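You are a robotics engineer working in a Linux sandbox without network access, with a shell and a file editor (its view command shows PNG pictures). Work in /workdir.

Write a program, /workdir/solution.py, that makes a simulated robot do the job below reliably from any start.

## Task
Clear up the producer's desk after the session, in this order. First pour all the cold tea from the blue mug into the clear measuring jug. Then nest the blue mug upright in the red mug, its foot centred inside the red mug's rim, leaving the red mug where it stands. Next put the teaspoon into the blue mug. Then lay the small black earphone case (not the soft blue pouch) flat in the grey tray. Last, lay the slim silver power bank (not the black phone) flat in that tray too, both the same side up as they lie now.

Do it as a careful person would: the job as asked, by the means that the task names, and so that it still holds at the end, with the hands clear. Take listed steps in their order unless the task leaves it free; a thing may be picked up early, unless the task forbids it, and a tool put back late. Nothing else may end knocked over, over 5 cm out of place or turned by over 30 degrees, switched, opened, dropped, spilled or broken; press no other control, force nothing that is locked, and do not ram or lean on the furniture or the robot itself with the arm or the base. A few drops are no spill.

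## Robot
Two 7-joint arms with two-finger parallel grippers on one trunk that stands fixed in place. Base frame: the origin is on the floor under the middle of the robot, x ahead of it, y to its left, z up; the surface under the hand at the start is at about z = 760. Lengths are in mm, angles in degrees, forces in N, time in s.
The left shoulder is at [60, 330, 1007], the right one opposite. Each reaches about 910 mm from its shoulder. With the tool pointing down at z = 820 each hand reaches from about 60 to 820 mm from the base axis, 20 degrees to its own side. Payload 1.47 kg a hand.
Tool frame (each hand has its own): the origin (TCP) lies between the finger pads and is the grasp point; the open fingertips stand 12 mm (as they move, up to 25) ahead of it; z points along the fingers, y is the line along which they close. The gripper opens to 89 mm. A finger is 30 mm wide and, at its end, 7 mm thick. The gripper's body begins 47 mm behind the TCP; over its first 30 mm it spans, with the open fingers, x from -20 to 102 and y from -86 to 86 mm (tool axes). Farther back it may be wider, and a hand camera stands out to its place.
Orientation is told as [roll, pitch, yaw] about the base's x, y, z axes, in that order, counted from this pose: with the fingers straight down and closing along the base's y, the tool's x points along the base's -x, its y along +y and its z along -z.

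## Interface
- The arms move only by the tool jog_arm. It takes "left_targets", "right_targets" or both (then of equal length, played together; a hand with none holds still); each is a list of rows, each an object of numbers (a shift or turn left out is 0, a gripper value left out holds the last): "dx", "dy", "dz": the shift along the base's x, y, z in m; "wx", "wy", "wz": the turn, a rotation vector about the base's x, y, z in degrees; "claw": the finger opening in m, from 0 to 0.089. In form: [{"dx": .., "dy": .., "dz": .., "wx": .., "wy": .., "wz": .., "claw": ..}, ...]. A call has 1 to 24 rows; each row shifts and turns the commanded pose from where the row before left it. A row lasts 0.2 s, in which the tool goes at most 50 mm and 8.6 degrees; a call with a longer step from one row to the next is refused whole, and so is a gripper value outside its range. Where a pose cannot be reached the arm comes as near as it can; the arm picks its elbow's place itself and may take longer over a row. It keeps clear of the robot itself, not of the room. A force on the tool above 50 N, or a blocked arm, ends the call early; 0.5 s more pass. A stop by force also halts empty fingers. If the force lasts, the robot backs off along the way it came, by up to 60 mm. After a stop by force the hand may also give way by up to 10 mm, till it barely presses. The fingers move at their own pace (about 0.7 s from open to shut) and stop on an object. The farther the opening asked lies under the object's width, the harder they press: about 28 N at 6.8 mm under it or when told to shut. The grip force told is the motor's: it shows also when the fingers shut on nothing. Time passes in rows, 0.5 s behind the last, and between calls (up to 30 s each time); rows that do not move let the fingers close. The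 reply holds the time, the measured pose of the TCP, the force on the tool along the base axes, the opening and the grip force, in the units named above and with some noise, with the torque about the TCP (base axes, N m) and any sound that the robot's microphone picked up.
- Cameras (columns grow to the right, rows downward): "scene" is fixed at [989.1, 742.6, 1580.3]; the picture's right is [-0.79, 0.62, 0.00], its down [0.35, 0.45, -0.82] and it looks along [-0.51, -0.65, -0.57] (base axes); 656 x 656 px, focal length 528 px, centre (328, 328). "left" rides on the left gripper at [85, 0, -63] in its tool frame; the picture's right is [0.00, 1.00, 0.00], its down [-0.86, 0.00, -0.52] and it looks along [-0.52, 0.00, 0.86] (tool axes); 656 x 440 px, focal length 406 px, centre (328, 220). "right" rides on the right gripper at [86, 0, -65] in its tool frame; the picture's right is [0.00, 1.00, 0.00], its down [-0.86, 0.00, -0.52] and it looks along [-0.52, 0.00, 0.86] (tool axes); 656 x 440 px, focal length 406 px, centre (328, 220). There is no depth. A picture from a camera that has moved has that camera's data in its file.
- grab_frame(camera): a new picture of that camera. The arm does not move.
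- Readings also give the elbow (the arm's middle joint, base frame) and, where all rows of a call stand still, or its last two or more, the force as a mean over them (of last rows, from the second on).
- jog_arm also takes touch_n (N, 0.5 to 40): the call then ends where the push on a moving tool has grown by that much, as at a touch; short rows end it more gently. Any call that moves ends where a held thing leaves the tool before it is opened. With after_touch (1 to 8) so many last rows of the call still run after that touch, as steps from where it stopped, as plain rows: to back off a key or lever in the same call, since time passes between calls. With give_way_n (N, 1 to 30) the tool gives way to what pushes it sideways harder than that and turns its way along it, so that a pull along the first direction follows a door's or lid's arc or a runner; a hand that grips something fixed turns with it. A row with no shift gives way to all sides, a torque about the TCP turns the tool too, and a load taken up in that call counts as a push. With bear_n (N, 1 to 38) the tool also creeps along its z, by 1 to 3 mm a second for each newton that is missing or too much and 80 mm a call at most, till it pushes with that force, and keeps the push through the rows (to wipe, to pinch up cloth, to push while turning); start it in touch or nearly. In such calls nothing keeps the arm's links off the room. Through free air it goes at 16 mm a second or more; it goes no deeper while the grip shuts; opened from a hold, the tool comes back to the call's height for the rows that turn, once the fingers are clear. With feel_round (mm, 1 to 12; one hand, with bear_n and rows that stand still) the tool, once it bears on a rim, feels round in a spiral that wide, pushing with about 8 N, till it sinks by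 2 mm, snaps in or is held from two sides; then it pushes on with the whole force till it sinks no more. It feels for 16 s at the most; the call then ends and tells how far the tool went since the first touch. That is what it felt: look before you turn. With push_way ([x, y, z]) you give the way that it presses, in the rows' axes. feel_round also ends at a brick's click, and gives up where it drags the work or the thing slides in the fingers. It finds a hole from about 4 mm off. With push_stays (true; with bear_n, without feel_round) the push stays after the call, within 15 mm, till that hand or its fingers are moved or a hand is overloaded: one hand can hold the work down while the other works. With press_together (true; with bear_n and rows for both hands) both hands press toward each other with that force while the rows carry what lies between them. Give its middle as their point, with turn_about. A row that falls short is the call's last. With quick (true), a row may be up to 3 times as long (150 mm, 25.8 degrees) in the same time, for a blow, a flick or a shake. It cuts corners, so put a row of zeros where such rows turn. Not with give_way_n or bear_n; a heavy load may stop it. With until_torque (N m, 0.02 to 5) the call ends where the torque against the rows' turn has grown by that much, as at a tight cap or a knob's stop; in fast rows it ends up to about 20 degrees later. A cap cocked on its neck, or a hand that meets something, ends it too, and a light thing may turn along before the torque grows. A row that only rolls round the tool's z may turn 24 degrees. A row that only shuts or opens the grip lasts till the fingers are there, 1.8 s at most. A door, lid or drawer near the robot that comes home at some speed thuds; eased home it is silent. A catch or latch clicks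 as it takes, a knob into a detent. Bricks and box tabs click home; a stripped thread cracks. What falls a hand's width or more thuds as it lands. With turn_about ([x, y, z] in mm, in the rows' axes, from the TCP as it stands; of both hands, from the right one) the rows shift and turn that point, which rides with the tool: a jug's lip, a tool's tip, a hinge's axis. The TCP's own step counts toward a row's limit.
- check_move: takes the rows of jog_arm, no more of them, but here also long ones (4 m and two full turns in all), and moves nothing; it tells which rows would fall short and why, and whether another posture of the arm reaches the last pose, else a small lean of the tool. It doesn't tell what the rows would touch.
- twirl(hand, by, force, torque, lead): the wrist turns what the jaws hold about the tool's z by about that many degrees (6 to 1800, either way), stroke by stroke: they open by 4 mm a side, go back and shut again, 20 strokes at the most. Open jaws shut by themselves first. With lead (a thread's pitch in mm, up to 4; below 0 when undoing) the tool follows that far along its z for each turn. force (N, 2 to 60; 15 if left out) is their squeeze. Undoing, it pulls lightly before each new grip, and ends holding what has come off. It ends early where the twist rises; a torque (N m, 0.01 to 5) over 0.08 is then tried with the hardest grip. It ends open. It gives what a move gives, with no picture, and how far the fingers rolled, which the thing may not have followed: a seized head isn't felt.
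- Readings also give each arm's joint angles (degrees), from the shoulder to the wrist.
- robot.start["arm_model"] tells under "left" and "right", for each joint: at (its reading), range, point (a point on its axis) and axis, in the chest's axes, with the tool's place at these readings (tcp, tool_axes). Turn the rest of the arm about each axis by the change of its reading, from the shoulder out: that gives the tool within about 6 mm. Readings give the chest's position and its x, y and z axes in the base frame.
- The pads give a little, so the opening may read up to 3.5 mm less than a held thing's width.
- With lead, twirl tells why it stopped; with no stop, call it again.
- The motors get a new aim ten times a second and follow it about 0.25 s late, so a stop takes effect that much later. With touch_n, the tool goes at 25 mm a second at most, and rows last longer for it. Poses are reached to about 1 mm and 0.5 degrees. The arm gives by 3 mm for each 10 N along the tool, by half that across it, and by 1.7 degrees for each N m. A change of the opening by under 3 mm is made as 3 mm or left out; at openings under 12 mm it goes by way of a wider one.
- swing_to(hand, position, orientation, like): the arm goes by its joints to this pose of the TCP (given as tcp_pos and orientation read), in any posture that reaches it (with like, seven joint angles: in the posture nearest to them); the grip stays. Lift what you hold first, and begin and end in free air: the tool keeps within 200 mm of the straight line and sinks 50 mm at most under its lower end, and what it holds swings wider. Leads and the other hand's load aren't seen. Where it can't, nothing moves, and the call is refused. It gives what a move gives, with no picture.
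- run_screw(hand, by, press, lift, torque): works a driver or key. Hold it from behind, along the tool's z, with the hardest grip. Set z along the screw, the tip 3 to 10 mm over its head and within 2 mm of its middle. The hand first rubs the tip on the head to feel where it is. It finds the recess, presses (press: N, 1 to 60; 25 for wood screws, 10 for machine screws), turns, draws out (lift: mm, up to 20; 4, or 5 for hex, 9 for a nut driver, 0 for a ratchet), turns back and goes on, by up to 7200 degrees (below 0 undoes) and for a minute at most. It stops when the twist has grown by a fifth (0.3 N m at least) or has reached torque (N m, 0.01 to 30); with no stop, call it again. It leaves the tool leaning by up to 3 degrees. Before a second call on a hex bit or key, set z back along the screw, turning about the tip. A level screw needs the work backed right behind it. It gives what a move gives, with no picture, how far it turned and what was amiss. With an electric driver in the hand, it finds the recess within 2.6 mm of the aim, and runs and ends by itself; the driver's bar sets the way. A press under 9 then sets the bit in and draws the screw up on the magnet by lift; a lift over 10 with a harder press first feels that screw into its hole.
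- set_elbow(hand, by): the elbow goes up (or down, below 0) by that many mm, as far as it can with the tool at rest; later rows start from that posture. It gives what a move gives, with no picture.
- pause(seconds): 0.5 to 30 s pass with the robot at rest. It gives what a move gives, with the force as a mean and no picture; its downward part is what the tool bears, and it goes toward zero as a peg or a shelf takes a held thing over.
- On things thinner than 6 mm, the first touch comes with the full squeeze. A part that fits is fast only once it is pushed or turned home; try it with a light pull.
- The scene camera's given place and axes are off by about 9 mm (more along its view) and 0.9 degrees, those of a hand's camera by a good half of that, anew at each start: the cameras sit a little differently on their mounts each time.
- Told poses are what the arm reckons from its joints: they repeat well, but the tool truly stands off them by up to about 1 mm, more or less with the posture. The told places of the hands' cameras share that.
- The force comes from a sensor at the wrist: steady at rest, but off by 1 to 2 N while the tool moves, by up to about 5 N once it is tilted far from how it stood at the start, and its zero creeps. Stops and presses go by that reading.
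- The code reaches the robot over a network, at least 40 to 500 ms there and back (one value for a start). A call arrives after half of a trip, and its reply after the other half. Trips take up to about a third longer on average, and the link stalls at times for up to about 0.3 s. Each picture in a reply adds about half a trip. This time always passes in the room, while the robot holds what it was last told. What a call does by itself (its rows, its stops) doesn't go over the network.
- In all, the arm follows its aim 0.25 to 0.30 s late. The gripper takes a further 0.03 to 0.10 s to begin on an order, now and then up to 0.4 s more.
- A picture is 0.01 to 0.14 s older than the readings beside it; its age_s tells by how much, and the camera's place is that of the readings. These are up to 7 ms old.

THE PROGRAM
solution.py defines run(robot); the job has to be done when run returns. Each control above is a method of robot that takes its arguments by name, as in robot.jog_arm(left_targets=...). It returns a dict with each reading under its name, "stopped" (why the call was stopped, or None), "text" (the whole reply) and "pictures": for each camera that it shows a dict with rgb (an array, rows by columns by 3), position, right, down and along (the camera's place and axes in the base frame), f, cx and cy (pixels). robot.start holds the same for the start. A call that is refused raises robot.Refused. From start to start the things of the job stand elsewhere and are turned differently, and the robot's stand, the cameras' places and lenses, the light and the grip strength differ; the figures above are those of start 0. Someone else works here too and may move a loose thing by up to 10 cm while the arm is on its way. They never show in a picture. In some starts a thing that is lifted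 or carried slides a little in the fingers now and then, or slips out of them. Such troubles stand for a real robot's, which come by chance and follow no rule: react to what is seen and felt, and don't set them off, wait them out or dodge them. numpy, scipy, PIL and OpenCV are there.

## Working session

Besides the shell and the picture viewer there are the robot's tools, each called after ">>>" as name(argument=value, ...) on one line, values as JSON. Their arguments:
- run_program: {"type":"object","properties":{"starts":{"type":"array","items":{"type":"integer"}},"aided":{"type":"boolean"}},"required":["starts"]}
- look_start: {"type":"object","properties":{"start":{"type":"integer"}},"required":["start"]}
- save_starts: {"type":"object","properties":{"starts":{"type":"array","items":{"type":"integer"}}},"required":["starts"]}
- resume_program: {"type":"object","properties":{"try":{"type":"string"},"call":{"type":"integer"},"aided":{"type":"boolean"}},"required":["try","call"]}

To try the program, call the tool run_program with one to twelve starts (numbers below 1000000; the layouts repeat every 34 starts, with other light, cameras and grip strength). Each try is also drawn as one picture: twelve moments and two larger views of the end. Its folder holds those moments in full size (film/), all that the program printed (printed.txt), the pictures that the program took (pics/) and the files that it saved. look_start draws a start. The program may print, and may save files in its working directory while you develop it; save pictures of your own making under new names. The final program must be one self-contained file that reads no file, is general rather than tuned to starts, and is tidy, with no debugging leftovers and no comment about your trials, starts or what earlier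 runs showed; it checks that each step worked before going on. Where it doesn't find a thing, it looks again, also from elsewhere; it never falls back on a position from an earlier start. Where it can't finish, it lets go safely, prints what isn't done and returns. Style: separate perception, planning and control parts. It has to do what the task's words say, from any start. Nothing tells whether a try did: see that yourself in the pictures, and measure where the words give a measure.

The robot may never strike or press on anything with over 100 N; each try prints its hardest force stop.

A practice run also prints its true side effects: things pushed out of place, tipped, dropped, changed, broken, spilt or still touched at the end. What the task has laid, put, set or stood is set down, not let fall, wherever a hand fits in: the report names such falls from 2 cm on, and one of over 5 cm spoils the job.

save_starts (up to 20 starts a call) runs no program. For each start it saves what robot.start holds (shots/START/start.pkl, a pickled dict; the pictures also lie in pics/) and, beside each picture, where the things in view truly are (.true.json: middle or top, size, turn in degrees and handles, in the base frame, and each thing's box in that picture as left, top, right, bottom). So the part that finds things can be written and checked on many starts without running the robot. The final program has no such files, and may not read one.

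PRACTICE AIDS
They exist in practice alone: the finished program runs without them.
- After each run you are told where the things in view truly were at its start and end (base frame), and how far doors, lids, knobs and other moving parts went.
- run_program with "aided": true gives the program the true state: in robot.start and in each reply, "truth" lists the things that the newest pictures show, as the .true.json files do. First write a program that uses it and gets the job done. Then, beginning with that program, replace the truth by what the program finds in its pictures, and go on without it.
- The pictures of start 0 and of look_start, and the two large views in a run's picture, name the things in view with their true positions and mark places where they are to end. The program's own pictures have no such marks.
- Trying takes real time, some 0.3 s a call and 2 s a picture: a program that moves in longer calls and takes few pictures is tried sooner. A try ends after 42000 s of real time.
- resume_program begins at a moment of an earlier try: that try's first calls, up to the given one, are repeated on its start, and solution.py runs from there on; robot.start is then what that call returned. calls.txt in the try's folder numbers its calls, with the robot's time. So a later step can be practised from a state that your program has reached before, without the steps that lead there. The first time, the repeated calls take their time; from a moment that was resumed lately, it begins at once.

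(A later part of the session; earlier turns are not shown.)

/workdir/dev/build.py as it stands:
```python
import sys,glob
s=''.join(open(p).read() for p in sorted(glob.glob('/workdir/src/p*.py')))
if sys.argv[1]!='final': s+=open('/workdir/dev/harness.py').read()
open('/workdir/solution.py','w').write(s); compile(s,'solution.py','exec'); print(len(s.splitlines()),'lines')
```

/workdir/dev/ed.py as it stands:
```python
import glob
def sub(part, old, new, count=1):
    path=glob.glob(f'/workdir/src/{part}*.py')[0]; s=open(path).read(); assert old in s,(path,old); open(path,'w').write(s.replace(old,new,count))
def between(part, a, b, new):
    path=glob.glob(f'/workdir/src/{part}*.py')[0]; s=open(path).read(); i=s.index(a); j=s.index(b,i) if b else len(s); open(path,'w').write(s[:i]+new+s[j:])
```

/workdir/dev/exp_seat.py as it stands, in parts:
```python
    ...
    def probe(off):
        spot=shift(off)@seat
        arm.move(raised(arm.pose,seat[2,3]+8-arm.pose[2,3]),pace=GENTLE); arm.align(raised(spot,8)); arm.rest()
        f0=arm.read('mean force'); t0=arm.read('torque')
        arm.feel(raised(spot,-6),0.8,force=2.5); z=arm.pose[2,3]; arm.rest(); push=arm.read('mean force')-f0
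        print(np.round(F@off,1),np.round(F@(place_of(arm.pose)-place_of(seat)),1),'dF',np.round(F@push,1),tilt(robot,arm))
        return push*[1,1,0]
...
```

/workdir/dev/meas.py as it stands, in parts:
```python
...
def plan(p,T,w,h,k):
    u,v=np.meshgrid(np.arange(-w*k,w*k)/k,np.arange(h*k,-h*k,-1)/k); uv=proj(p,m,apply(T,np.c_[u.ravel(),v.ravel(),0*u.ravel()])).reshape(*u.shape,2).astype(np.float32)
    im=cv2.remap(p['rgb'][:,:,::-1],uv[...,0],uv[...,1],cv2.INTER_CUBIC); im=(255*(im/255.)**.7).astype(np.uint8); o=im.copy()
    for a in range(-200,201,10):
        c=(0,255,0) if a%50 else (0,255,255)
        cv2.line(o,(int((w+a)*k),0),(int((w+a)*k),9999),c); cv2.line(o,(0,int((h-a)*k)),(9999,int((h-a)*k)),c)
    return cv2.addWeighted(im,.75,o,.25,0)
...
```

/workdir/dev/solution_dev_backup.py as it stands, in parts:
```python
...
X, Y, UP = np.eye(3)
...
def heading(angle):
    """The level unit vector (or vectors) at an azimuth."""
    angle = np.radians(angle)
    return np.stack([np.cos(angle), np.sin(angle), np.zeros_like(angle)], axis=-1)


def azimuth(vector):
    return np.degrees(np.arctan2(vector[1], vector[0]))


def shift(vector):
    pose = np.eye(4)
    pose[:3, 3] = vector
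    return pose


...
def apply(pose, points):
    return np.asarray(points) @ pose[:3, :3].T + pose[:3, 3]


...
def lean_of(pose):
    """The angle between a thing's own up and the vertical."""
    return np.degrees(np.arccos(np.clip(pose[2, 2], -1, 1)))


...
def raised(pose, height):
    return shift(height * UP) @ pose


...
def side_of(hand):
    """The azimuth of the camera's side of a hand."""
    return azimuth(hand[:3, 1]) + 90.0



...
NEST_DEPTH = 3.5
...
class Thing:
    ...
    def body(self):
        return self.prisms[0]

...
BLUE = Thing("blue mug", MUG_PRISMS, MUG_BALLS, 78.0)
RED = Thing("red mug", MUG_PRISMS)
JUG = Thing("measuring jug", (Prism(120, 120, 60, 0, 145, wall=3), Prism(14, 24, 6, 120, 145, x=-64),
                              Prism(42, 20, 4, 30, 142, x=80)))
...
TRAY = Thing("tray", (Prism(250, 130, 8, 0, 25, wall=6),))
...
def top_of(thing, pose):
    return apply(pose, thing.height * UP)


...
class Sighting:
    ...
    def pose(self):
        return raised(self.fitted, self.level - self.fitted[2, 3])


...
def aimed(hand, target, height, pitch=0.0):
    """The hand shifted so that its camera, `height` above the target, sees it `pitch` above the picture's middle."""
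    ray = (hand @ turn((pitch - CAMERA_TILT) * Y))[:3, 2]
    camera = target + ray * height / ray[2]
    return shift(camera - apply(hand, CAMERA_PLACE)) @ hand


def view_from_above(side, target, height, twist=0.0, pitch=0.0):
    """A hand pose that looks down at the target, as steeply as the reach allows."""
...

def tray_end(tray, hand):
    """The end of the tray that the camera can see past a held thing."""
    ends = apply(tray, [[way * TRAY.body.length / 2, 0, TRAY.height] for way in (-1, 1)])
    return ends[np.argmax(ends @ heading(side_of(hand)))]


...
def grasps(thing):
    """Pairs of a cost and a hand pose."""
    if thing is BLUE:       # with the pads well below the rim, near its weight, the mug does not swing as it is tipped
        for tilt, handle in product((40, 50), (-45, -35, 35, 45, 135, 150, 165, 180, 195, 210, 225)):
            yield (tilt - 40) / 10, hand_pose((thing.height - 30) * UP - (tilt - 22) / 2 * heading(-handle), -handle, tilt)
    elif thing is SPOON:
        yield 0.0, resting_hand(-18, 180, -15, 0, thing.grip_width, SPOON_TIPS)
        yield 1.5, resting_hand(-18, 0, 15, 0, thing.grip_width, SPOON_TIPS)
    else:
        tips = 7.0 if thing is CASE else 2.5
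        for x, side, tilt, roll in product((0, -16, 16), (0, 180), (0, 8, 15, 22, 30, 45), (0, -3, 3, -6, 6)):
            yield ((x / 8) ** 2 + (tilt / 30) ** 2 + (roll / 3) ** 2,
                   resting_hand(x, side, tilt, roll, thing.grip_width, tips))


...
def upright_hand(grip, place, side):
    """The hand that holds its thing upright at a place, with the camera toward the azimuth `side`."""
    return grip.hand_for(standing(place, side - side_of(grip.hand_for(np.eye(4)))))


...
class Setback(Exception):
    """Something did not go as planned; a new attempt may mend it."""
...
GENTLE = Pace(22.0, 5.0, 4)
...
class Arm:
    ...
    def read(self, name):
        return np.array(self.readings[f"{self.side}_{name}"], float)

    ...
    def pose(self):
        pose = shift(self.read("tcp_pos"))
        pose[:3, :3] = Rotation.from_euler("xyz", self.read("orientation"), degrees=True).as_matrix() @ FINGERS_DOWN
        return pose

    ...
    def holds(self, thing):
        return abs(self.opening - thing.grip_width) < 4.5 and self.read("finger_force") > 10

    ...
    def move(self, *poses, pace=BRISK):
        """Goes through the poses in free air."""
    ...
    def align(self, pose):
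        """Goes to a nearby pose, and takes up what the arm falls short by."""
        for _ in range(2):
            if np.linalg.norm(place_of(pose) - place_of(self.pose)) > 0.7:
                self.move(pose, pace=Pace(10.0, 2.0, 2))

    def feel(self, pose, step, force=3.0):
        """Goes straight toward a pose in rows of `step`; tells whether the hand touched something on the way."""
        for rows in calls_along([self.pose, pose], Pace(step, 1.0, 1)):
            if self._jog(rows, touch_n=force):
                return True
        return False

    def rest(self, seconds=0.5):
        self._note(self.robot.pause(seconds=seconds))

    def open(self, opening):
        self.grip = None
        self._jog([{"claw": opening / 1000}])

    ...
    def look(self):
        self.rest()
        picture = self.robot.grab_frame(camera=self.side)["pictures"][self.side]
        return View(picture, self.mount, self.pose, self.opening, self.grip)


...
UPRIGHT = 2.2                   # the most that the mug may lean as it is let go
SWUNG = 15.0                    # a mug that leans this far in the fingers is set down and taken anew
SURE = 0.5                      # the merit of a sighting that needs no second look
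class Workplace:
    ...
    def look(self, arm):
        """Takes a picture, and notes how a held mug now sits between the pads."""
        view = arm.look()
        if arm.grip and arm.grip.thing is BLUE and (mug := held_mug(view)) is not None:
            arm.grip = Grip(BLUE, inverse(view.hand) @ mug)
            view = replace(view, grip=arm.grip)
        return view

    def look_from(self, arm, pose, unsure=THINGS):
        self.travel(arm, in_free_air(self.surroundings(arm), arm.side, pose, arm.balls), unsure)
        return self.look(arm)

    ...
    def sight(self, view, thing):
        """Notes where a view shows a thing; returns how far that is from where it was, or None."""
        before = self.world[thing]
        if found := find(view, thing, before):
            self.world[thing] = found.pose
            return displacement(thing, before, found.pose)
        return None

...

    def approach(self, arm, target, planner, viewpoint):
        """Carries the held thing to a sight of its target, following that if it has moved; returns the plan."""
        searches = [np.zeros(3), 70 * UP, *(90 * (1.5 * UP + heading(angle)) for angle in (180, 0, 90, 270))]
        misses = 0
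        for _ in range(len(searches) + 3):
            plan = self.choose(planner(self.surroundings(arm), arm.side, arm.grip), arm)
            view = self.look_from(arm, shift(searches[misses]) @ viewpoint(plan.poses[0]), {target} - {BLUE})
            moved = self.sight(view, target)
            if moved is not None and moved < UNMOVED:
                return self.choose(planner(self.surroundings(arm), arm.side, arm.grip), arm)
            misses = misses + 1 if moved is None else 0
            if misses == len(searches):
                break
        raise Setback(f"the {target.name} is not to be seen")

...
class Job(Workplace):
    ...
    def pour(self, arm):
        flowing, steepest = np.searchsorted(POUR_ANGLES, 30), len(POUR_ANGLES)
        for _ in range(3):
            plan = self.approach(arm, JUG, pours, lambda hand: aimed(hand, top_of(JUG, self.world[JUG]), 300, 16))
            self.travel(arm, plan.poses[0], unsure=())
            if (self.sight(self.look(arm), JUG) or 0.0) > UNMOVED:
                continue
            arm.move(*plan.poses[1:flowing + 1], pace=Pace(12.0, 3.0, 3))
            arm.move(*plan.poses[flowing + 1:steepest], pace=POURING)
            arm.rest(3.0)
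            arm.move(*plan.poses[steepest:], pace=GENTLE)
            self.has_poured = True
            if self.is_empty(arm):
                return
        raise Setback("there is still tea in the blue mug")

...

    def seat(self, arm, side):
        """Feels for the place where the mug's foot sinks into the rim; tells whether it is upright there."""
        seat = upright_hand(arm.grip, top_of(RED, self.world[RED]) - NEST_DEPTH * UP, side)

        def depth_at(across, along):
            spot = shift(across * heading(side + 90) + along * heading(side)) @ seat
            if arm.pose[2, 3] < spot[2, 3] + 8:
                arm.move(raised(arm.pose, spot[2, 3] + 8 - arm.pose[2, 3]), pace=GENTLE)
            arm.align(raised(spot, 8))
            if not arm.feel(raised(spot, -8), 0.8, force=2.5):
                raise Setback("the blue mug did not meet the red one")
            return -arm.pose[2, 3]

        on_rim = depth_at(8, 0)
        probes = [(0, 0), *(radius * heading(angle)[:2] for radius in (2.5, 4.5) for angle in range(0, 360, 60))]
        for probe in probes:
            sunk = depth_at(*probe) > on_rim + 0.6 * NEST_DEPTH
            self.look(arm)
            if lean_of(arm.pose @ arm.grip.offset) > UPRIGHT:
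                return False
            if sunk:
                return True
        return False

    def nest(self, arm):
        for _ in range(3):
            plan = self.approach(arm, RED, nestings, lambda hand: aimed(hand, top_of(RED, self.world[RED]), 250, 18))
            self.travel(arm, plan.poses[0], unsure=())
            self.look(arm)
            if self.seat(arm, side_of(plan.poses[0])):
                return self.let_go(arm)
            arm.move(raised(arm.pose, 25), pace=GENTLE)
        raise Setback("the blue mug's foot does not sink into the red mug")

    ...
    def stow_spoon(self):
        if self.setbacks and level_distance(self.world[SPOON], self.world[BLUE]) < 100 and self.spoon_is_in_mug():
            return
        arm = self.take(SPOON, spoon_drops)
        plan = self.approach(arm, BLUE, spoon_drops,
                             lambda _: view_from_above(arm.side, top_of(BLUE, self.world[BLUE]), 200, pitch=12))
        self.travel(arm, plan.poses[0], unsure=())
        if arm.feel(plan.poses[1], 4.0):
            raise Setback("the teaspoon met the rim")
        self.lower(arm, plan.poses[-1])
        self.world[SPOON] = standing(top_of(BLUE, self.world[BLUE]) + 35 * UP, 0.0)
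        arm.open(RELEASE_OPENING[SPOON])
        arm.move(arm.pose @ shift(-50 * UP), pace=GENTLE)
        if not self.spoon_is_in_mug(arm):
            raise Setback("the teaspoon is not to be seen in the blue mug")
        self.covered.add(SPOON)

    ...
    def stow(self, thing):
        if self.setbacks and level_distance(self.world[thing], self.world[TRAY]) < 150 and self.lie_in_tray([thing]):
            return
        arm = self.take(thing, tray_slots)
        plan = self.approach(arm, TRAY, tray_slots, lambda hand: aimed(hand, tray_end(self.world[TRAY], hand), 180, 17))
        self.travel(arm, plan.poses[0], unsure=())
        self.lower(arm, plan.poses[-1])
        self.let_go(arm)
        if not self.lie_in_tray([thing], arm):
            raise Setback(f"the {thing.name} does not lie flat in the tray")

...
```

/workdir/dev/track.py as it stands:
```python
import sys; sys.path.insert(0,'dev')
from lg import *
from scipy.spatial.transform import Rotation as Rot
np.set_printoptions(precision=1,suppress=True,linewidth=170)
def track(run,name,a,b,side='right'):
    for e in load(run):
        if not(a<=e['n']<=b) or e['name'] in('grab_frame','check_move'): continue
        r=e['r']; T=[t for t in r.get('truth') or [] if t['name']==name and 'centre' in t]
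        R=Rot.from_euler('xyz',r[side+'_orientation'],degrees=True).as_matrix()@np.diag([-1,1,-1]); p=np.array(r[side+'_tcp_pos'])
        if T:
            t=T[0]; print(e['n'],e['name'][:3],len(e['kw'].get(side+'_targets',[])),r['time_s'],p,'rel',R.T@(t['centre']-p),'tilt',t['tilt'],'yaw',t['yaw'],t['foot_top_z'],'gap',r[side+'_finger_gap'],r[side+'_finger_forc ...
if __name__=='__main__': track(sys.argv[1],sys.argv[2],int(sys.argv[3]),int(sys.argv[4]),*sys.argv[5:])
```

```bash
cd /workdir && cat > dev/t.py <<'EOF'
exec(open('dev/ed.py').read())
sub('p4','''        for tilt, handle in product((40, 50), (-45, -35, 35, 45, 135, 150, 165, 180, 195, 210, 225)):
''','''        for tilt, handle in product((40, 50), (-52, -42, -32, 32, 42, 52, 148, 164, 180, 196, 212)):
''')
sub('p4','''def tray_end(tray, hand):
    """The end of the tray that the camera can see past a held thing."""
    ends = apply(tray, [[way * TRAY.body.length / 2, 0, TRAY.height] for way in (-1, 1)])
    return ends[np.argmax(ends @ heading(side_of(hand)))]
''','''def viewpoint(side, hand, target, pose):
    """Where a hand, about to work at `hand`, sees its target past what it holds."""
    top = top_of(target, pose)
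    if target is BLUE:
        hand = view_from_above(side, top, 200, pitch=12)
        return shift(55 * hand[:3, 1]) @ hand
    if target is TRAY:
        ends = top + np.outer([-0.5, 0.5], TRAY.body.length * pose[:3, 0])
        return aimed(hand, ends[np.argmax(ends @ heading(side_of(hand)))], 180, 21)
    return aimed(hand, top, 300, 16) if target is JUG else aimed(hand, top, 250, 18)
''')
sub('p6','def approach(self, arm, target, planner, viewpoint):','def approach(self, arm, target, planner):')
sub('p6','''            view = self.look_from(arm, shift(searches[misses]) @ viewpoint(plan.poses[0]), {target} - {BLUE})
            moved = self.sight(view, target)
''','''            spot = shift(searches[misses]) @ viewpoint(arm.side, plan.poses[0], target, self.world[target])
            moved = self.sight(self.look_from(arm, spot, unsure={target} - {BLUE}), target)
''')
sub('p7',"self.approach(arm, JUG, pours, lambda hand: aimed(hand, top_of(JUG, self.world[JUG]), 300, 16))","self.approach(arm, JUG, pours)")
sub('p7',"self.approach(arm, RED, nestings, lambda hand: aimed(hand, top_of(RED, self.world[RED]), 250, 18))","self.approach(arm, RED, nestings)")
sub('p7','''self.approach(arm, BLUE, spoon_drops,
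                             lambda _: view_from_above(arm.side, top_of(BLUE, self.world[BLUE]), 200, pitch=12))''',"self.approach(arm, BLUE, spoon_drops)")
sub('p7',"self.approach(arm, TRAY, tray_slots, lambda hand: aimed(hand, tray_end(self.world[TRAY], hand), 180, 17))","self.approach(arm, TRAY, tray_slots)")
between('p7','    def seat(self, arm, side):','    def nest(self, arm):','''    def seat(self, arm, side):
        """Feels for the place where the mug's foot sinks into the rim; tells whether it is upright there."""
        seat = upright_hand(arm.grip, top_of(RED, self.world[RED]) - NEST_DEPTH * UP, side)
        arm.probe(shift(8 * heading(side + 90)) @ seat)
        on_rim = arm.pose[2, 3]
        ring = [radius * heading(side + angle) for radius in (3.0, 5.5) for angle in range(0, 360, 60)]
        for offset in [np.zeros(3), *ring]:
            push = arm.probe(shift(offset) @ seat)
            for _ in range(3):      # a foot that lies against one side of the rim is pushed toward the middle
                if arm.pose[2, 3] > on_rim - SUNK or np.linalg.norm(push[:2]) < SIDE_PUSH:
                    break
                offset = offset + heading(azimuth(push))
                push = arm.probe(shift(offset) @ seat)
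            self.look(arm)
            if lean_of(arm.pose @ arm.grip.offset) > UPRIGHT:
                return False
            if arm.pose[2, 3] < on_rim - SUNK:
                return True
        return False

''')
sub('p6','''SWUNG = 15.0 ''','''SUNK = 0.6 * NEST_DEPTH         # the mug's foot is inside the rim when it stands this much lower than on it
SIDE_PUSH = 0.5                 # N
SWUNG = 15.0 ''')
sub('p5','''    def rest(self, seconds=0.5):''','''    def probe(self, pose, span=8.0):
        """Comes down on something that lies within `span` of the pose's height; returns the push met there."""
        if self.pose[2, 3] < pose[2, 3] + span:
            self.move(raised(self.pose, pose[2, 3] + span - self.pose[2, 3]), pace=GENTLE)
        self.align(raised(pose, span))
        self.rest()
        free = self.read("mean force")
        if not self.feel(raised(pose, -span), 0.8, force=2.5):
            raise Setback("nothing was felt where a support should be")
        self.rest()
        return self.read("mean force") - free

    def rest(self, seconds=0.5):''')
EOF
python dev/t.py && python dev/build.py dev && OMP_NUM_THREADS=1 python dev/plan_test.py | cut -c1-60; python dev/track.py 015_start16 teaspoon 164 176 | cut -c1-150
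```

```text
1860 lines
0 r n8 c1.3 t40 tw-84 d311>tw-0 d476 | r n4 c7.8 t-15 tw80 d
1 r n10 c1.2 t40 tw-73 d287>tw-0 d514 | r n2 c7.7 t-15 tw-19
2 r n4 c1.4 t40 tw88 d312>tw0 d487 | r n4 c9.7 t-15 tw-8 d41
3 r n7 c1.6 t40 tw68 d234>tw0 d381 | r n2 c7.7 t-15 tw44 d38
4 r n10 c1.5 t40 tw-83 d347>tw0 d412 | r n4 c7.7 t-15 tw51 d
5 r n10 c1.0 t40 tw-32 d272>tw0 d277 | l n2 c7.8 t-15 tw-79 
6 r n4 c1.6 t40 tw-102 d326>tw0 d357 | r n4 c7.7 t-15 tw0 d3
7 r n10 c1.5 t40 tw68 d343>tw-0 d475 | r n4 c7.7 t-15 tw-38 
8 r n10 c1.0 t40 tw58 d307>tw0 d445 | r n2 c7.7 t-15 tw48 d3
9 r n7 c2.2 t40 tw73 d406>tw0 d451 | r n2 c7.8 t-15 tw-70 d3
10 r n10 c1.1 t40 tw-74 d316>tw0 d378 | r n4 c7.7 t-15 tw-14
11 r n10 c1.4 t40 tw-71 d266>tw0 d358 | r n4 c11.7 t-15 tw-4
12 r n5 c1.1 t40 tw79 d298>tw0 d390 | l n4 c8.0 t-15 tw-96 d
13 r n8 c4.4 t40 tw-54 d252>tw0 d387 | r n4 c10.5 t15 tw-12 
14 r n10 c3.7 t40 tw-117 d367>tw0 d511 | l n4 c8.6 t-15 tw-1
15 r n10 c2.0 t40 tw-72 d311>tw-51 d264 | r n4 c8.7 t-15 tw6
16 r n5 c1.0 t40 tw-56 d250>tw0 d488 | r n4 c9.0 t-15 tw91 d
17 r n7 c1.1 t40 tw19 d242>tw0 d538 | r n4 c8.6 t-15 tw127 d
18 r n7 c4.9 t40 tw-56 d261>tw0 d619 | l n4 c9.3 t-15 tw-146
19 r n10 c1.0 t40 tw-33 d269>tw0 d396 | r n2 c8.1 t-15 tw102
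20 r n10 c1.0 t40 tw68 d402>tw0 d397 | r n4 c8.1 t-15 tw104 
21 r n9 c3.1 t40 tw73 d258>tw0 d369 | r n1 c12.9 t15 tw165 d
22 r n10 c2.4 t40 tw-60 d254>tw0 d454 | r n2 c10.2 t-15 tw-1
23 r n7 c1.2 t40 tw-61 d268>tw0 d367 | r n4 c9.7 t-15 tw106 
24 r n5 c3.1 t40 tw67 d284>tw0 d499 | l n4 c10.0 t-15 tw-119
25 r n10 c1.8 t40 tw64 d411>tw0 d528 | r n4 c8.3 t-15 tw-114
26 r n10 c1.9 t40 tw34 d236>tw0 d312 | r n4 c7.7 t-15 tw46 d
27 r n6 c3.0 t40 tw90 d345>tw0 d411 | r n4 c7.8 t-15 tw-77 d
28 r n10 c3.1 t40 tw63 d263>tw0 d360 | r n4 c7.8 t-15 tw77 d
29 r n10 c1.4 t40 tw47 d246>tw0 d347 | l n4 c8.0 t-15 tw-96 
30 r n5 c1.2 t40 tw-89 d305>tw0 d344 | l n4 c7.7 t-15 tw-37 
31 r n8 c1.0 t40 tw63 d312>tw0 d472 | r n4 c7.8 t-15 tw79 d2
32 r n4 c4.7 t40 tw148 d394>tw0 d467 | r n2 c7.7 t-15 tw54 d
33 r n10 c3.0 t40 tw-33 d272>tw0 d502 | r n2 c10.5 t-15 tw16
164 jog 1 279.0 [ 305.5 -192.3  824.9] rel [-6.3 -0.2 61.6] tilt 0 yaw -59.0 [760.0, 774.0] gap 33.5 0.2 Tq [ 90.  -20.   17.3] 
165 jog 8 281.2 [ 305.3 -190.8  795.2] rel [-15.2  -0.9  33.3] tilt 0 yaw -59.0 [760.0, 774.0] gap 33.5 0.0 Tq [ 71.2 -29.8  11.9] 
166 jog 13 284.0 [ 305.6 -191.5  787.4] rel [-16.5  -0.7  25.5] tilt 0 yaw -59.0 [760.0, 774.0] gap 33.5 0.1 Tq [ 79.4 -24.6   9.7] T
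167 jog 1 284.8 [ 305.2 -192.1  788.9] rel [-15.9   0.2  26.9] tilt 0 yaw -59.0 [760.0, 774.0] gap 33.5 0.1 Tq [ 76.2 -38.5  10.7] 
168 jog 1 286.0 [ 305.3 -192.   788.9] rel [-15.9   0.   26.9] tilt 0 yaw -59.0 [760.0, 774.0] gap 8.1 27.9 Tq [ 95.2 -28.   16. ] 
169 pau 0 287.2 [ 305.3 -192.   788.9] rel [-15.9   0.   26.9] tilt 0 yaw -59.0 [760.0, 774.0] gap 8.1 27.7 Tq [ 87.5 -19.5   7.6] 
170 jog 3 288.4 [ 305.3 -191.9  814.7] rel [-16.   -0.   26.8] tilt 0 yaw -59.0 [786.0, 800.0] gap 8.1 27.5 Tq [ 57.8 -26.7  15.6] 
172 jog 20 290.3 [ 404.5 -145.1  842.3] rel [-20.1 -44.1  74.1] tilt 2 yaw -76.0 [760.0, 775.0] gap 0.0 22.5 Tq [ 32.8 -58.9   7.5] T
173 jog 1 291.5 [ 404.5 -145.   842.1] rel [-20.2 -44.2  73.8] tilt 5 yaw -76.0 [759.0, 775.0] gap 41.5 0.1 Tq [ 32.4 -48.9   7.8] 
174 jog 7 293.5 [ 404.4 -145.1  912. ] rel [-19.3 -46.7 143.6] tilt 5 yaw -76.0 [759.0, 775.0] gap 41.5 0.0 Tq [ 41.9 -38.5   8.1] 
175 jog 3 294.7 [ 404.7 -145.   960.1] rel [-18.8 -48.8 191.7] tilt 5 yaw -76.0 [759.0, 775.0] gap 41.5 0.2 Tq [ 12.4 -49.8   8. ] 
176 jog 14 298.1 [ 530.3 -348.2 1179.8] rel [-362.1 -173.5  263.3] tilt 5 yaw -76.0 [759.0, 775.0] gap 41.5 0.1 Tq [-113.2    3.3   13.1] 
```

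>>> run_program(starts=[26,27,28,29,30,31,32,33], aided=true)

```text
start 26: the program ran to its end; ended at 420 s after 270 calls; force stops 0; side effects: none; picture: runs/020_start26/film.png
truly, at the start (base frame, mm): mug middle [450.0, -168.0, 807.0], turned -90.0 degrees; measuring jug middle [450.0, -356.0, 832.0], turned -115.0 degrees; mug middle [568.0, -141.0, 807.0], turned 86.0 degrees; teaspoon middle [323.0, -81.0, 767.0], turned -88.0 degrees; earphone case middle [333.0, 511.0, 809.0], turned -108.0 degrees; drive tray top [430.0, 130.0, 763.0], turned -90.0 degrees; slim power bank middle [684.0, 37.0, 766.0], turned 144.0 degrees
truly, at the end (base frame, mm): mug middle [554.0, -172.0, 898.0], turned -135.0 degrees; measuring jug middle [450.0, -356.0, 832.0], turned -115.0 degrees; mug middle [568.0, -141.0, 807.0], turned 86.0 degrees; teaspoon middle [585.0, -157.0, 922.0], turned -169.0 degrees; earphone case middle [430.0, 68.0, 779.0], turned -180.0 degrees; drive tray top [430.0, 130.0, 763.0], turned -90.0 degrees; slim power bank middle [430.0, 187.0, 770.0], turned -180.0 degrees; microphone preamp gain knob middle [801.0, -421.0, 875.0], turned to -0.0 degrees (shut 0.0, open 270.0); microphone preamp low cut selector middle [786.0, -479.0, 875.0], turned to -0.0 degrees (shut 0.0, open 120.0); mobile phone middle [425.0, 319.0, 764.0], turned -93.0 degrees; microphone preamp pad switch middle [776.0, -533.0, 878.0], turned to -7.0 degrees (shut -7.0, open 7.0); soft pouch middle [437.0, 626.0, 809.0]
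truly, parts that move: microphone preamp gain knob turns from 0 (shut) to 270 (open) degrees: -0 at the start, -0 to -0 on the way, -0 at the end; microphone preamp low cut selector turns from 0 (shut) to 120 (open) degrees: -0 at the start, -0 to -0 on the way, -0 at the end; microphone preamp pad switch turns from -7 (shut) to 7 (open) degrees: -7 at the start, -7 to -7 on the way, -7 at the end; headphone amplifier singer level knob turns from 0 (shut) to 270 (open) degrees: -0 at the start, -0 to -0 on the way, -0 at the end; headphone amplifier drums level knob turns from 0 (shut) to 270 (open) degrees: -0 at the start, -0 to -0 on the way, -0 at the end; headphone amplifier guest level knob turns from 0 (shut) to 270 (open) degrees: -0 at the start, -0 to -0 on the way, -0 at the end; microphone preamp phantom power switch turns from -7 (shut) to 7 (open) degrees: -7 at the start, -7 to -7 on the way, -7 at the end; right light bar power key slides from 0 (shut) to 3 (open) mm: -0 at the start, -0 to -0 on the way, -0 at the end
  miss power bank 191 hover_over
Setback: the power bank is not where it was expected
  miss power bank 207 hover_over
Setback: the power bank is not where it was expected
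  miss power bank 223 hover_over
Setback: the power bank is not where it was expected
The desk is cleared.
  steps [48, 111, 147, 178, 259, 270] tilts [2, 0, 0, 0] short None cpu 51

start 27: the program ran to its end; ended at 412 s after 248 calls; force stops 0; side effects: none; picture: runs/020_start27/film.png
truly, at the start (base frame, mm): mug middle [449.0, -374.0, 807.0], turned -79.0 degrees; measuring jug middle [614.0, -402.0, 832.0], turned -102.0 degrees; mug middle [681.0, -167.0, 807.0], turned -51.0 degrees; teaspoon middle [388.0, -173.0, 767.0], turned 125.0 degrees; earphone case middle [382.0, 464.0, 809.0], turned -86.0 degrees; drive tray top [430.0, 80.0, 763.0], turned -90.0 degrees; slim power bank middle [609.0, 67.0, 766.0], turned 127.0 degrees
truly, at the end (base frame, mm): mug middle [657.0, -167.0, 898.0], turned -132.0 degrees; measuring jug middle [614.0, -402.0, 832.0], turned -102.0 degrees; mug middle [681.0, -167.0, 807.0], turned -51.0 degrees; teaspoon middle [684.0, -147.0, 920.0], turned -154.0 degrees; earphone case middle [431.0, 20.0, 779.0], turned -179.0 degrees; drive tray top [430.0, 80.0, 763.0], turned -90.0 degrees; slim power bank middle [430.0, 137.0, 770.0], turned 0.0 degrees; right light bar middle [862.0, -442.0, 1091.0], turned -90.0 degrees; right light bar power key middle [844.0, -442.0, 960.0], slid to -0.0 (shut 0.0, open 3.0); soft pouch middle [437.0, 576.0, 809.0]; microphone preamp gain knob middle [801.0, -471.0, 875.0], turned to -0.0 degrees (shut 0.0, open 270.0); mobile phone middle [425.0, 269.0, 764.0], turned -93.0 degrees; microphone preamp low cut selector middle [786.0, -529.0, 875.0], turned to -0.0 degrees (shut 0.0, open 120.0); padded laptop sleeve middle [415.0, 547.0, 777.0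], turned -89.0 degrees
truly, parts that move: right light bar power key slides from 0 (shut) to 3 (open) mm: -0 at the start, -0 to -0 on the way, -0 at the end; microphone preamp gain knob turns from 0 (shut) to 270 (open) degrees: -0 at the start, -0 to -0 on the way, -0 at the end; microphone preamp low cut selector turns from 0 (shut) to 120 (open) degrees: -0 at the start, -0 to -0 on the way, -0 at the end; microphone preamp pad switch turns from -7 (shut) to 7 (open) degrees: -7 at the start, -7 to -7 on the way, -7 at the end; headphone amplifier singer level knob turns from 0 (shut) to 270 (open) degrees: -0 at the start, -0 to -0 on the way, -0 at the end; headphone amplifier drums level knob turns from 0 (shut) to 270 (open) degrees: -0 at the start, -0 to -0 on the way, -0 at the end; headphone amplifier guest level knob turns from 0 (shut) to 270 (open) degrees: -0 at the start, -0 to -0 on the way, -0 at the end; wide screen power key slides from 0 (shut) to 3 (open) mm: -0 at the start, -0 to -0 on the way, -0 at the end
  stock {'blue mug': None} 28
  TRUTH moved earphone case [382. 464. 794.] -> [347. 456. 794.] tilt 0 call 174 jog_arm
The desk is cleared.
  steps [51, 128, 163, 205, 241, 248] tilts [3, 0, 0, 0] short None cpu 48

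start 28: the program ran to its end; ended at 424 s after 258 calls; force stops 0; side effects: none; picture: runs/020_start28/film.png
truly, at the start (base frame, mm): mug middle [427.0, -411.0, 807.0], turned -128.0 degrees; measuring jug middle [607.0, -320.0, 832.0], turned -91.0 degrees; mug middle [565.0, -78.0, 807.0], turned -167.0 degrees; teaspoon middle [439.0, -248.0, 767.0], turned -87.0 degrees; earphone case middle [470.0, 522.0, 809.0], turned -78.0 degrees; drive tray top [430.0, 130.0, 763.0], turned -90.0 degrees; slim power bank middle [702.0, 28.0, 766.0], turned -38.0 degrees
truly, at the end (base frame, mm): mug middle [563.0, -78.0, 898.0], turned -168.0 degrees; measuring jug middle [607.0, -322.0, 832.0], turned -93.0 degrees; mug middle [565.0, -78.0, 807.0], turned -167.0 degrees; teaspoon middle [588.0, -72.0, 916.0], turned -166.0 degrees; earphone case middle [430.0, 68.0, 779.0], turned 180.0 degrees; drive tray top [430.0, 130.0, 763.0], turned -90.0 degrees; slim power bank middle [430.0, 172.0, 770.0], turned 180.0 degrees; microphone preamp gain knob middle [801.0, -421.0, 875.0], turned to -0.0 degrees (shut 0.0, open 270.0); microphone preamp low cut selector middle [786.0, -479.0, 875.0], turned to -0.0 degrees (shut 0.0, open 120.0); mobile phone middle [425.0, 319.0, 764.0], turned -93.0 degrees; microphone preamp pad switch middle [776.0, -533.0, 878.0], turned to -7.0 degrees (shut -7.0, open 7.0); soft pouch middle [437.0, 626.0, 809.0]
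truly, parts that move: microphone preamp gain knob turns from 0 (shut) to 270 (open) degrees: -0 at the start, -0 to -0 on the way, -0 at the end; microphone preamp low cut selector turns from 0 (shut) to 120 (open) degrees: -0 at the start, -0 to -0 on the way, -0 at the end; microphone preamp pad switch turns from -7 (shut) to 7 (open) degrees: -7 at the start, -7 to -7 on the way, -7 at the end; headphone amplifier singer level knob turns from 0 (shut) to 270 (open) degrees: -0 at the start, -0 to -0 on the way, -0 at the end; headphone amplifier drums level knob turns from 0 (shut) to 270 (open) degrees: -0 at the start, -0 to -0 on the way, -0 at the end; headphone amplifier guest level knob turns from 0 (shut) to 270 (open) degrees: -0 at the start, -0 to -0 on the way, -0 at the end; microphone preamp phantom power switch turns from -7 (shut) to 7 (open) degrees: -7 at the start, -7 to -7 on the way, -7 at the end; right light bar power key slides from 0 (shut) to 3 (open) mm: -0 at the start, -0 to -0 on the way, -0 at the end
  miss held 71 approach
  lean held 38.1 true 36 84
Setback: the blue mug has swung in the fingers
  lean held 27.9 true 36 87
  lean nested 2.6 true 3 143
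The desk is cleared.
  steps [48, 143, 179, 215, 250, 258] tilts [4, 0, 0, 0] short None cpu 53

start 29: the program ran to its end; ended at 852 s after 464 calls; force stops 0; side effects: tea mug tipped; picture: runs/020_start29/film.png
truly, at the start (base frame, mm): mug middle [447.0, -411.0, 807.0], turned -160.0 degrees; measuring jug middle [639.0, -568.0, 832.0], turned -136.0 degrees; mug middle [580.0, -118.0, 807.0], turned -90.0 degrees; teaspoon middle [333.0, -155.0, 767.0], turned 21.0 degrees; earphone case middle [324.0, 404.0, 809.0], turned -4.0 degrees; drive tray top [430.0, 30.0, 763.0], turned -90.0 degrees; slim power bank middle [691.0, -75.0, 766.0], turned 51.0 degrees
truly, at the end (base frame, mm): mug middle [578.0, -93.0, 906.0], turned 4.0 degrees; measuring jug middle [639.0, -568.0, 832.0], turned -136.0 degrees; mug middle [580.0, -118.0, 807.0], turned -91.0 degrees; teaspoon middle [527.0, -93.0, 899.0], turned 14.0 degrees; earphone case middle [431.0, -30.0, 779.0], turned 1.0 degrees; drive tray top [430.0, 30.0, 763.0], turned -90.0 degrees; slim power bank middle [431.0, 77.0, 770.0], turned -1.0 degrees; right light bar middle [862.0, -492.0, 1091.0], turned -90.0 degrees; soft pouch middle [437.0, 526.0, 809.0]; padded laptop sleeve middle [415.0, 497.0, 777.0], turned -89.0 degrees; mobile phone middle [425.0, 219.0, 764.0], turned -93.0 degrees
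truly, parts that move: microphone preamp gain knob turns from 0 (shut) to 270 (open) degrees: -0 at the start, -0 to -0 on the way, -0 at the end; left light bar power key slides from 0 (shut) to 3 (open) mm: -0 at the start, -0 to -0 on the way, -0 at the end; microphone preamp low cut selector turns from 0 (shut) to 120 (open) degrees: -0 at the start, -0 to -0 on the way, -0 at the end; microphone preamp pad switch turns from -7 (shut) to 7 (open) degrees: -7 at the start, -7 to -7 on the way, -7 at the end; headphone amplifier singer level knob turns from 0 (shut) to 270 (open) degrees: -0 at the start, -0 to -0 on the way, -0 at the end; headphone amplifier drums level knob turns from 0 (shut) to 270 (open) degrees: -0 at the start, -0 to -0 on the way, -0 at the end; headphone amplifier guest level knob turns from 0 (shut) to 270 (open) degrees: -0 at the start, -0 to -0 on the way, -0 at the end; right light bar power key slides from 0 (shut) to 3 (open) mm: -0 at the start, -0 to -0 on the way, -0 at the end
Setback: the right hand fell short
Setback: the right hand fell short
Setback: the right hand fell short
Setback: the right hand fell short
  lean held 7.6 true 8 106
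  miss blue mug 106 locate
  lean held 7.8 true 9 109
  miss blue mug 109 locate
  lean held 8.1 true 8 112
  miss blue mug 112 locate
  lean held 7.3 true 8 116
  lean held 7.6 true 8 119
  lean held 7.6 true 9 122
  lean held 7.2 true 8 125
  lean held 7.1 true 8 128
  lean held 7.7 true 8 131
  lean held 7.3 true 8 147
  lean held 8.3 true 8 151
  lean held 7.6 true 8 159
  lean held 7.9 true 8 162
Setback: the blue mug is not to be seen
  lean held 6.9 true 8 196
  lean nested 1.8 true 1 263
  TRUTH moved blue mug [ 579. -100.  851.] -> [559. -94. 859.] tilt 38 call 355 jog_arm
  miss blue mug 380 spoon_is_in_mug
  miss blue mug 383 spoon_is_in_mug
  miss blue mug 386 spoon_is_in_mug
Setback: the teaspoon is not to be seen in the nested mugs
  miss blue mug 396 spoon_is_in_mug
  miss blue mug 399 spoon_is_in_mug
  miss blue mug 402 spoon_is_in_mug
Setback: the teaspoon is not to be seen in the nested mugs
  miss blue mug 411 spoon_is_in_mug
  miss blue mug 414 spoon_is_in_mug
  miss blue mug 417 spoon_is_in_mug
Setback: the teaspoon is not to be seen in the nested mugs
  miss blue mug 426 spoon_is_in_mug
  miss blue mug 429 spoon_is_in_mug
  miss blue mug 432 spoon_is_in_mug
Setback: the teaspoon is not to be seen in the nested mugs
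  miss blue mug 442 spoon_is_in_mug
  miss blue mug 445 spoon_is_in_mug
  miss blue mug 448 spoon_is_in_mug
Setback: the teaspoon is not to be seen in the nested mugs
  miss blue mug 457 spoon_is_in_mug
  miss blue mug 460 spoon_is_in_mug
  miss blue mug 463 spoon_is_in_mug
Setback: the teaspoon is not to be seen in the nested mugs
Not done: seeing that all still holds
  steps [48, 263, 302, 336, 372, 464] tilts [38, 0, 0, 0] short None cpu 63

start 30: the program ran to its end; ended at 432 s after 226 calls; force stops 0; side effects: none; picture: runs/020_start30/film.png
truly, at the start (base frame, mm): mug middle [420.0, -336.0, 807.0], turned -44.0 degrees; measuring jug middle [629.0, -411.0, 832.0], turned 24.0 degrees; mug middle [573.0, -105.0, 807.0], turned -86.0 degrees; teaspoon middle [318.0, -37.0, 767.0], turned 86.0 degrees; earphone case middle [337.0, 446.0, 809.0], turned -7.0 degrees; drive tray top [430.0, 80.0, 763.0], turned -90.0 degrees; slim power bank middle [723.0, 67.0, 766.0], turned 82.0 degrees; drive tray middle [430.0, 80.0, 772.0], turned -90.0 degrees
truly, at the end (base frame, mm): mug middle [579.0, -71.0, 899.0], turned 67.0 degrees; measuring jug middle [629.0, -411.0, 832.0], turned 24.0 degrees; mug middle [573.0, -105.0, 807.0], turned -86.0 degrees; teaspoon middle [589.0, -95.0, 921.0], turned 150.0 degrees; earphone case middle [430.0, 19.0, 779.0], turned 180.0 degrees; drive tray top [430.0, 80.0, 763.0], turned -90.0 degrees; slim power bank middle [430.0, 124.0, 770.0], turned 1.0 degrees; right light bar middle [862.0, -442.0, 1091.0], turned -90.0 degrees; soft pouch middle [437.0, 576.0, 809.0]; microphone preamp gain knob middle [801.0, -471.0, 875.0], turned to -0.0 degrees (shut 0.0, open 270.0); mobile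 phone middle [425.0, 269.0, 764.0], turned -93.0 degrees; microphone preamp low cut selector middle [786.0, -529.0, 875.0], turned to -0.0 degrees (shut 0.0, open 120.0); padded laptop sleeve middle [415.0, 547.0, 777.0], turned -89.0 degrees
truly, parts that move: microphone preamp gain knob turns from 0 (shut) to 270 (open) degrees: -0 at the start, -0 to -0 on the way, -0 at the end; microphone preamp low cut selector turns from 0 (shut) to 120 (open) degrees: -0 at the start, -0 to -0 on the way, -0 at the end; microphone preamp pad switch turns from -7 (shut) to 7 (open) degrees: -7 at the start, -7 to -7 on the way, -7 at the end; headphone amplifier singer level knob turns from 0 (shut) to 270 (open) degrees: -0 at the start, -0 to -0 on the way, -0 at the end; headphone amplifier drums level knob turns from 0 (shut) to 270 (open) degrees: -0 at the start, -0 to -0 on the way, -0 at the end; headphone amplifier guest level knob turns from 0 (shut) to 270 (open) degrees: -0 at the start, -0 to -0 on the way, -0 at the end; right light bar power key slides from 0 (shut) to 3 (open) mm: -0 at the start, -0 to -0 on the way, -0 at the end; left light bar power key slides from 0 (shut) to 3 (open) mm: -0 at the start, -0 to -0 on the way, -0 at the end
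The desk is cleared.
  steps [48, 111, 150, 183, 219, 226] tilts [0, 0, 0, 0] short None cpu 46

start 31: the program ran to its end; ended at 427 s after 238 calls; force stops 0; side effects: none; picture: runs/020_start31/film.png
truly, at the start (base frame, mm): mug middle [492.0, -313.0, 807.0], turned 104.0 degrees; measuring jug middle [692.0, -286.0, 832.0], turned 160.0 degrees; mug middle [741.0, -118.0, 807.0], turned -4.0 degrees; teaspoon middle [398.0, -290.0, 767.0], turned -90.0 degrees; earphone case middle [346.0, 461.0, 809.0], turned 159.0 degrees; drive tray top [480.0, -20.0, 763.0], turned -90.0 degrees; slim power bank middle [597.0, -90.0, 766.0], turned -19.0 degrees
truly, at the end (base frame, mm): mug middle [729.0, -100.0, 899.0], turned 70.0 degrees; measuring jug middle [692.0, -286.0, 832.0], turned 160.0 degrees; mug middle [741.0, -119.0, 807.0], turned -4.0 degrees; teaspoon middle [735.0, -111.0, 918.0], turned -152.0 degrees; earphone case middle [481.0, -83.0, 779.0], turned 0.0 degrees; drive tray top [480.0, -20.0, 763.0], turned -90.0 degrees; slim power bank middle [480.0, 26.0, 770.0], turned 0.0 degrees; soft pouch middle [487.0, 476.0, 809.0]; padded laptop sleeve middle [465.0, 447.0, 777.0], turned -89.0 degrees
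truly, parts that move: headphone amplifier singer level knob turns from 0 (shut) to 270 (open) degrees: -0 at the start, -0 to -0 on the way, -0 at the end; microphone preamp gain knob turns from 0 (shut) to 270 (open) degrees: -0 at the start, -0 to -0 on the way, -0 at the end; microphone preamp low cut selector turns from 0 (shut) to 120 (open) degrees: -0 at the start, -0 to -0 on the way, -0 at the end; microphone preamp pad switch turns from -7 (shut) to 7 (open) degrees: -7 at the start, -7 to -7 on the way, -7 at the end; headphone amplifier drums level knob turns from 0 (shut) to 270 (open) degrees: -0 at the start, -0 to -0 on the way, -0 at the end; headphone amplifier guest level knob turns from 0 (shut) to 270 (open) degrees: -0 at the start, -0 to -0 on the way, -0 at the end
The desk is cleared.
  steps [49, 126, 161, 194, 227, 238] tilts [1, 0, 0, 0] short None cpu 48

start 32: the program ran to its end; ended at 536 s after 350 calls; force stops 0; side effects: none; picture: runs/020_start32/film.png
truly, at the start (base frame, mm): mug middle [380.0, -330.0, 807.0], turned -1.0 degrees; measuring jug middle [638.0, -454.0, 832.0], turned 82.0 degrees; mug middle [667.0, -42.0, 807.0], turned -164.0 degrees; teaspoon middle [535.0, -276.0, 767.0], turned -117.0 degrees; earphone case middle [316.0, 512.0, 809.0], turned 14.0 degrees; drive tray top [430.0, 80.0, 763.0], turned -90.0 degrees; slim power bank middle [558.0, 56.0, 766.0], turned -81.0 degrees; drive tray middle [430.0, 80.0, 772.0], turned -90.0 degrees
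truly, at the end (base frame, mm): mug middle [673.0, -51.0, 899.0], turned -129.0 degrees; measuring jug middle [638.0, -454.0, 832.0], turned 82.0 degrees; mug middle [667.0, -42.0, 807.0], turned -164.0 degrees; teaspoon middle [706.0, -38.0, 922.0], turned 176.0 degrees; earphone case middle [431.0, 29.0, 779.0], turned 0.0 degrees; drive tray top [430.0, 80.0, 763.0], turned -90.0 degrees; slim power bank middle [435.0, 133.0, 770.0], turned -178.0 degrees; right light bar middle [862.0, -442.0, 1091.0], turned -90.0 degrees; soft pouch middle [437.0, 576.0, 809.0]; microphone preamp gain knob middle [801.0, -471.0, 875.0], turned to -0.0 degrees (shut 0.0, open 270.0); mobile phone middle [425.0, 269.0, 764.0], turned -93.0 degrees; microphone preamp low cut selector middle [786.0, -529.0, 875.0], turned to -0.0 degrees (shut 0.0, open 120.0); padded laptop sleeve middle [415.0, 547.0, 777.0], turned -89.0 degrees
truly, parts that move: microphone preamp gain knob turns from 0 (shut) to 270 (open) degrees: -0 at the start, -0 to -0 on the way, -0 at the end; microphone preamp low cut selector turns from 0 (shut) to 120 (open) degrees: -0 at the start, -0 to -0 on the way, -0 at the end; microphone preamp pad switch turns from -7 (shut) to 7 (open) degrees: -7 at the start, -7 to -7 on the way, -7 at the end; headphone amplifier singer level knob turns from 0 (shut) to 270 (open) degrees: -0 at the start, -0 to -0 on the way, -0 at the end; headphone amplifier drums level knob turns from 0 (shut) to 270 (open) degrees: -0 at the start, -0 to -0 on the way, -0 at the end; headphone amplifier guest level knob turns from 0 (shut) to 270 (open) degrees: -0 at the start, -0 to -0 on the way, -0 at the end; right light bar power key slides from 0 (shut) to 3 (open) mm: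 -0 at the start, -0 to -0 on the way, -0 at the end; left light bar power key slides from 0 (shut) to 3 (open) mm: -0 at the start, -0 to -0 on the way, -0 at the end
  stop 157 stopped in row 3 (right hand): the held thing left the tool; the commanded pose is now the measured one
Setback: the teaspoon left the fingers
  stop 183 stopped in row 5 (right hand): the held thing left the tool; the commanded pose is now the measured one
Setback: the teaspoon left the fingers
  TRUTH moved teaspoon [ 586. -232.  760.] -> [ 525. -228.  760.] tilt 153 call 196 jog_arm
  TRUTH moved teaspoon [ 525. -228.  760.] -> [ 506. -228.  760.] tilt 176 call 197 pause
  miss teaspoon 198 hover_over
Setback: the teaspoon is not where it was expected
  off teaspoon 9.6 merit 0.47 214 hover_over
Setback: the earphone case did not come to rest as expected
  stop 337 stopped in row 9 (left hand): the held thing left the tool; the commanded pose is now the measured one
Setback: the power bank left the fingers
The desk is cleared.
  steps [48, 139, 240, 308, 343, 350] tilts [1, 0, 0, 0] short None cpu 54

start 33: the program ran to its end; ended at 552 s after 349 calls; force stops 0; side effects: none; picture: runs/020_start33/film.png
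truly, at the start (base frame, mm): mug middle [499.0, -440.0, 807.0], turned 132.0 degrees; measuring jug middle [685.0, -490.0, 832.0], turned -100.0 degrees; mug middle [761.0, -217.0, 807.0], turned 154.0 degrees; teaspoon middle [458.0, -219.0, 767.0], turned 4.0 degrees; earphone case middle [533.0, 348.0, 809.0], turned -111.0 degrees; drive tray top [530.0, -20.0, 763.0], turned -90.0 degrees; slim power bank middle [758.0, -16.0, 766.0], turned -80.0 degrees; drive tray middle [530.0, -20.0, 772.0], turned -90.0 degrees
truly, at the end (base frame, mm): mug middle [759.0, -228.0, 899.0], turned -170.0 degrees; measuring jug middle [685.0, -490.0, 832.0], turned -100.0 degrees; mug middle [761.0, -217.0, 807.0], turned 154.0 degrees; teaspoon middle [791.0, -214.0, 920.0], turned -141.0 degrees; earphone case middle [531.0, 31.0, 779.0], turned -180.0 degrees; drive tray top [530.0, -20.0, 763.0], turned -90.0 degrees; slim power bank middle [531.0, -76.0, 770.0], turned -179.0 degrees; soft pouch middle [537.0, 476.0, 809.0]; padded laptop sleeve middle [515.0, 447.0, 777.0], turned -89.0 degrees
truly, parts that move: microphone preamp gain knob turns from 0 (shut) to 270 (open) degrees: -0 at the start, -0 to -0 on the way, -0 at the end; microphone preamp low cut selector turns from 0 (shut) to 120 (open) degrees: -0 at the start, -0 to -0 on the way, -0 at the end; headphone amplifier drums level knob turns from 0 (shut) to 270 (open) degrees: -0 at the start, -0 to -0 on the way, -0 at the end; headphone amplifier singer level knob turns from 0 (shut) to 270 (open) degrees: -0 at the start, -0 to -0 on the way, -0 at the end; headphone amplifier guest level knob turns from 0 (shut) to 270 (open) degrees: -0 at the start, -0 to -0 on the way, -0 at the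 end; keyboard tray slides from 0 (shut) to 170 (open) mm: 0 at the start, 0 to 0 on the way, 0 at the end; left light bar power key slides from 0 (shut) to 3 (open) mm: -0 at the start, -0 to -0 on the way, -0 at the end
  TRUTH moved teaspoon [ 458. -219.  760.] -> [ 448. -293.  760.] tilt 1 call 127 jog_arm
  TRUTH moved teaspoon [ 448. -293.  760.] -> [ 447. -296.  760.] tilt 5 call 128 pause
  miss teaspoon 129 hover_over
Setback: the teaspoon is not where it was expected
Setback: no way is in reach
Setback: no way is in reach
  miss power bank 301 hover_over
Setback: the power bank is not where it was expected
The desk is cleared.
  steps [49, 118, 256, 288, 341, 349] tilts [1, 0, 0, 0] short 20 cpu 54
```

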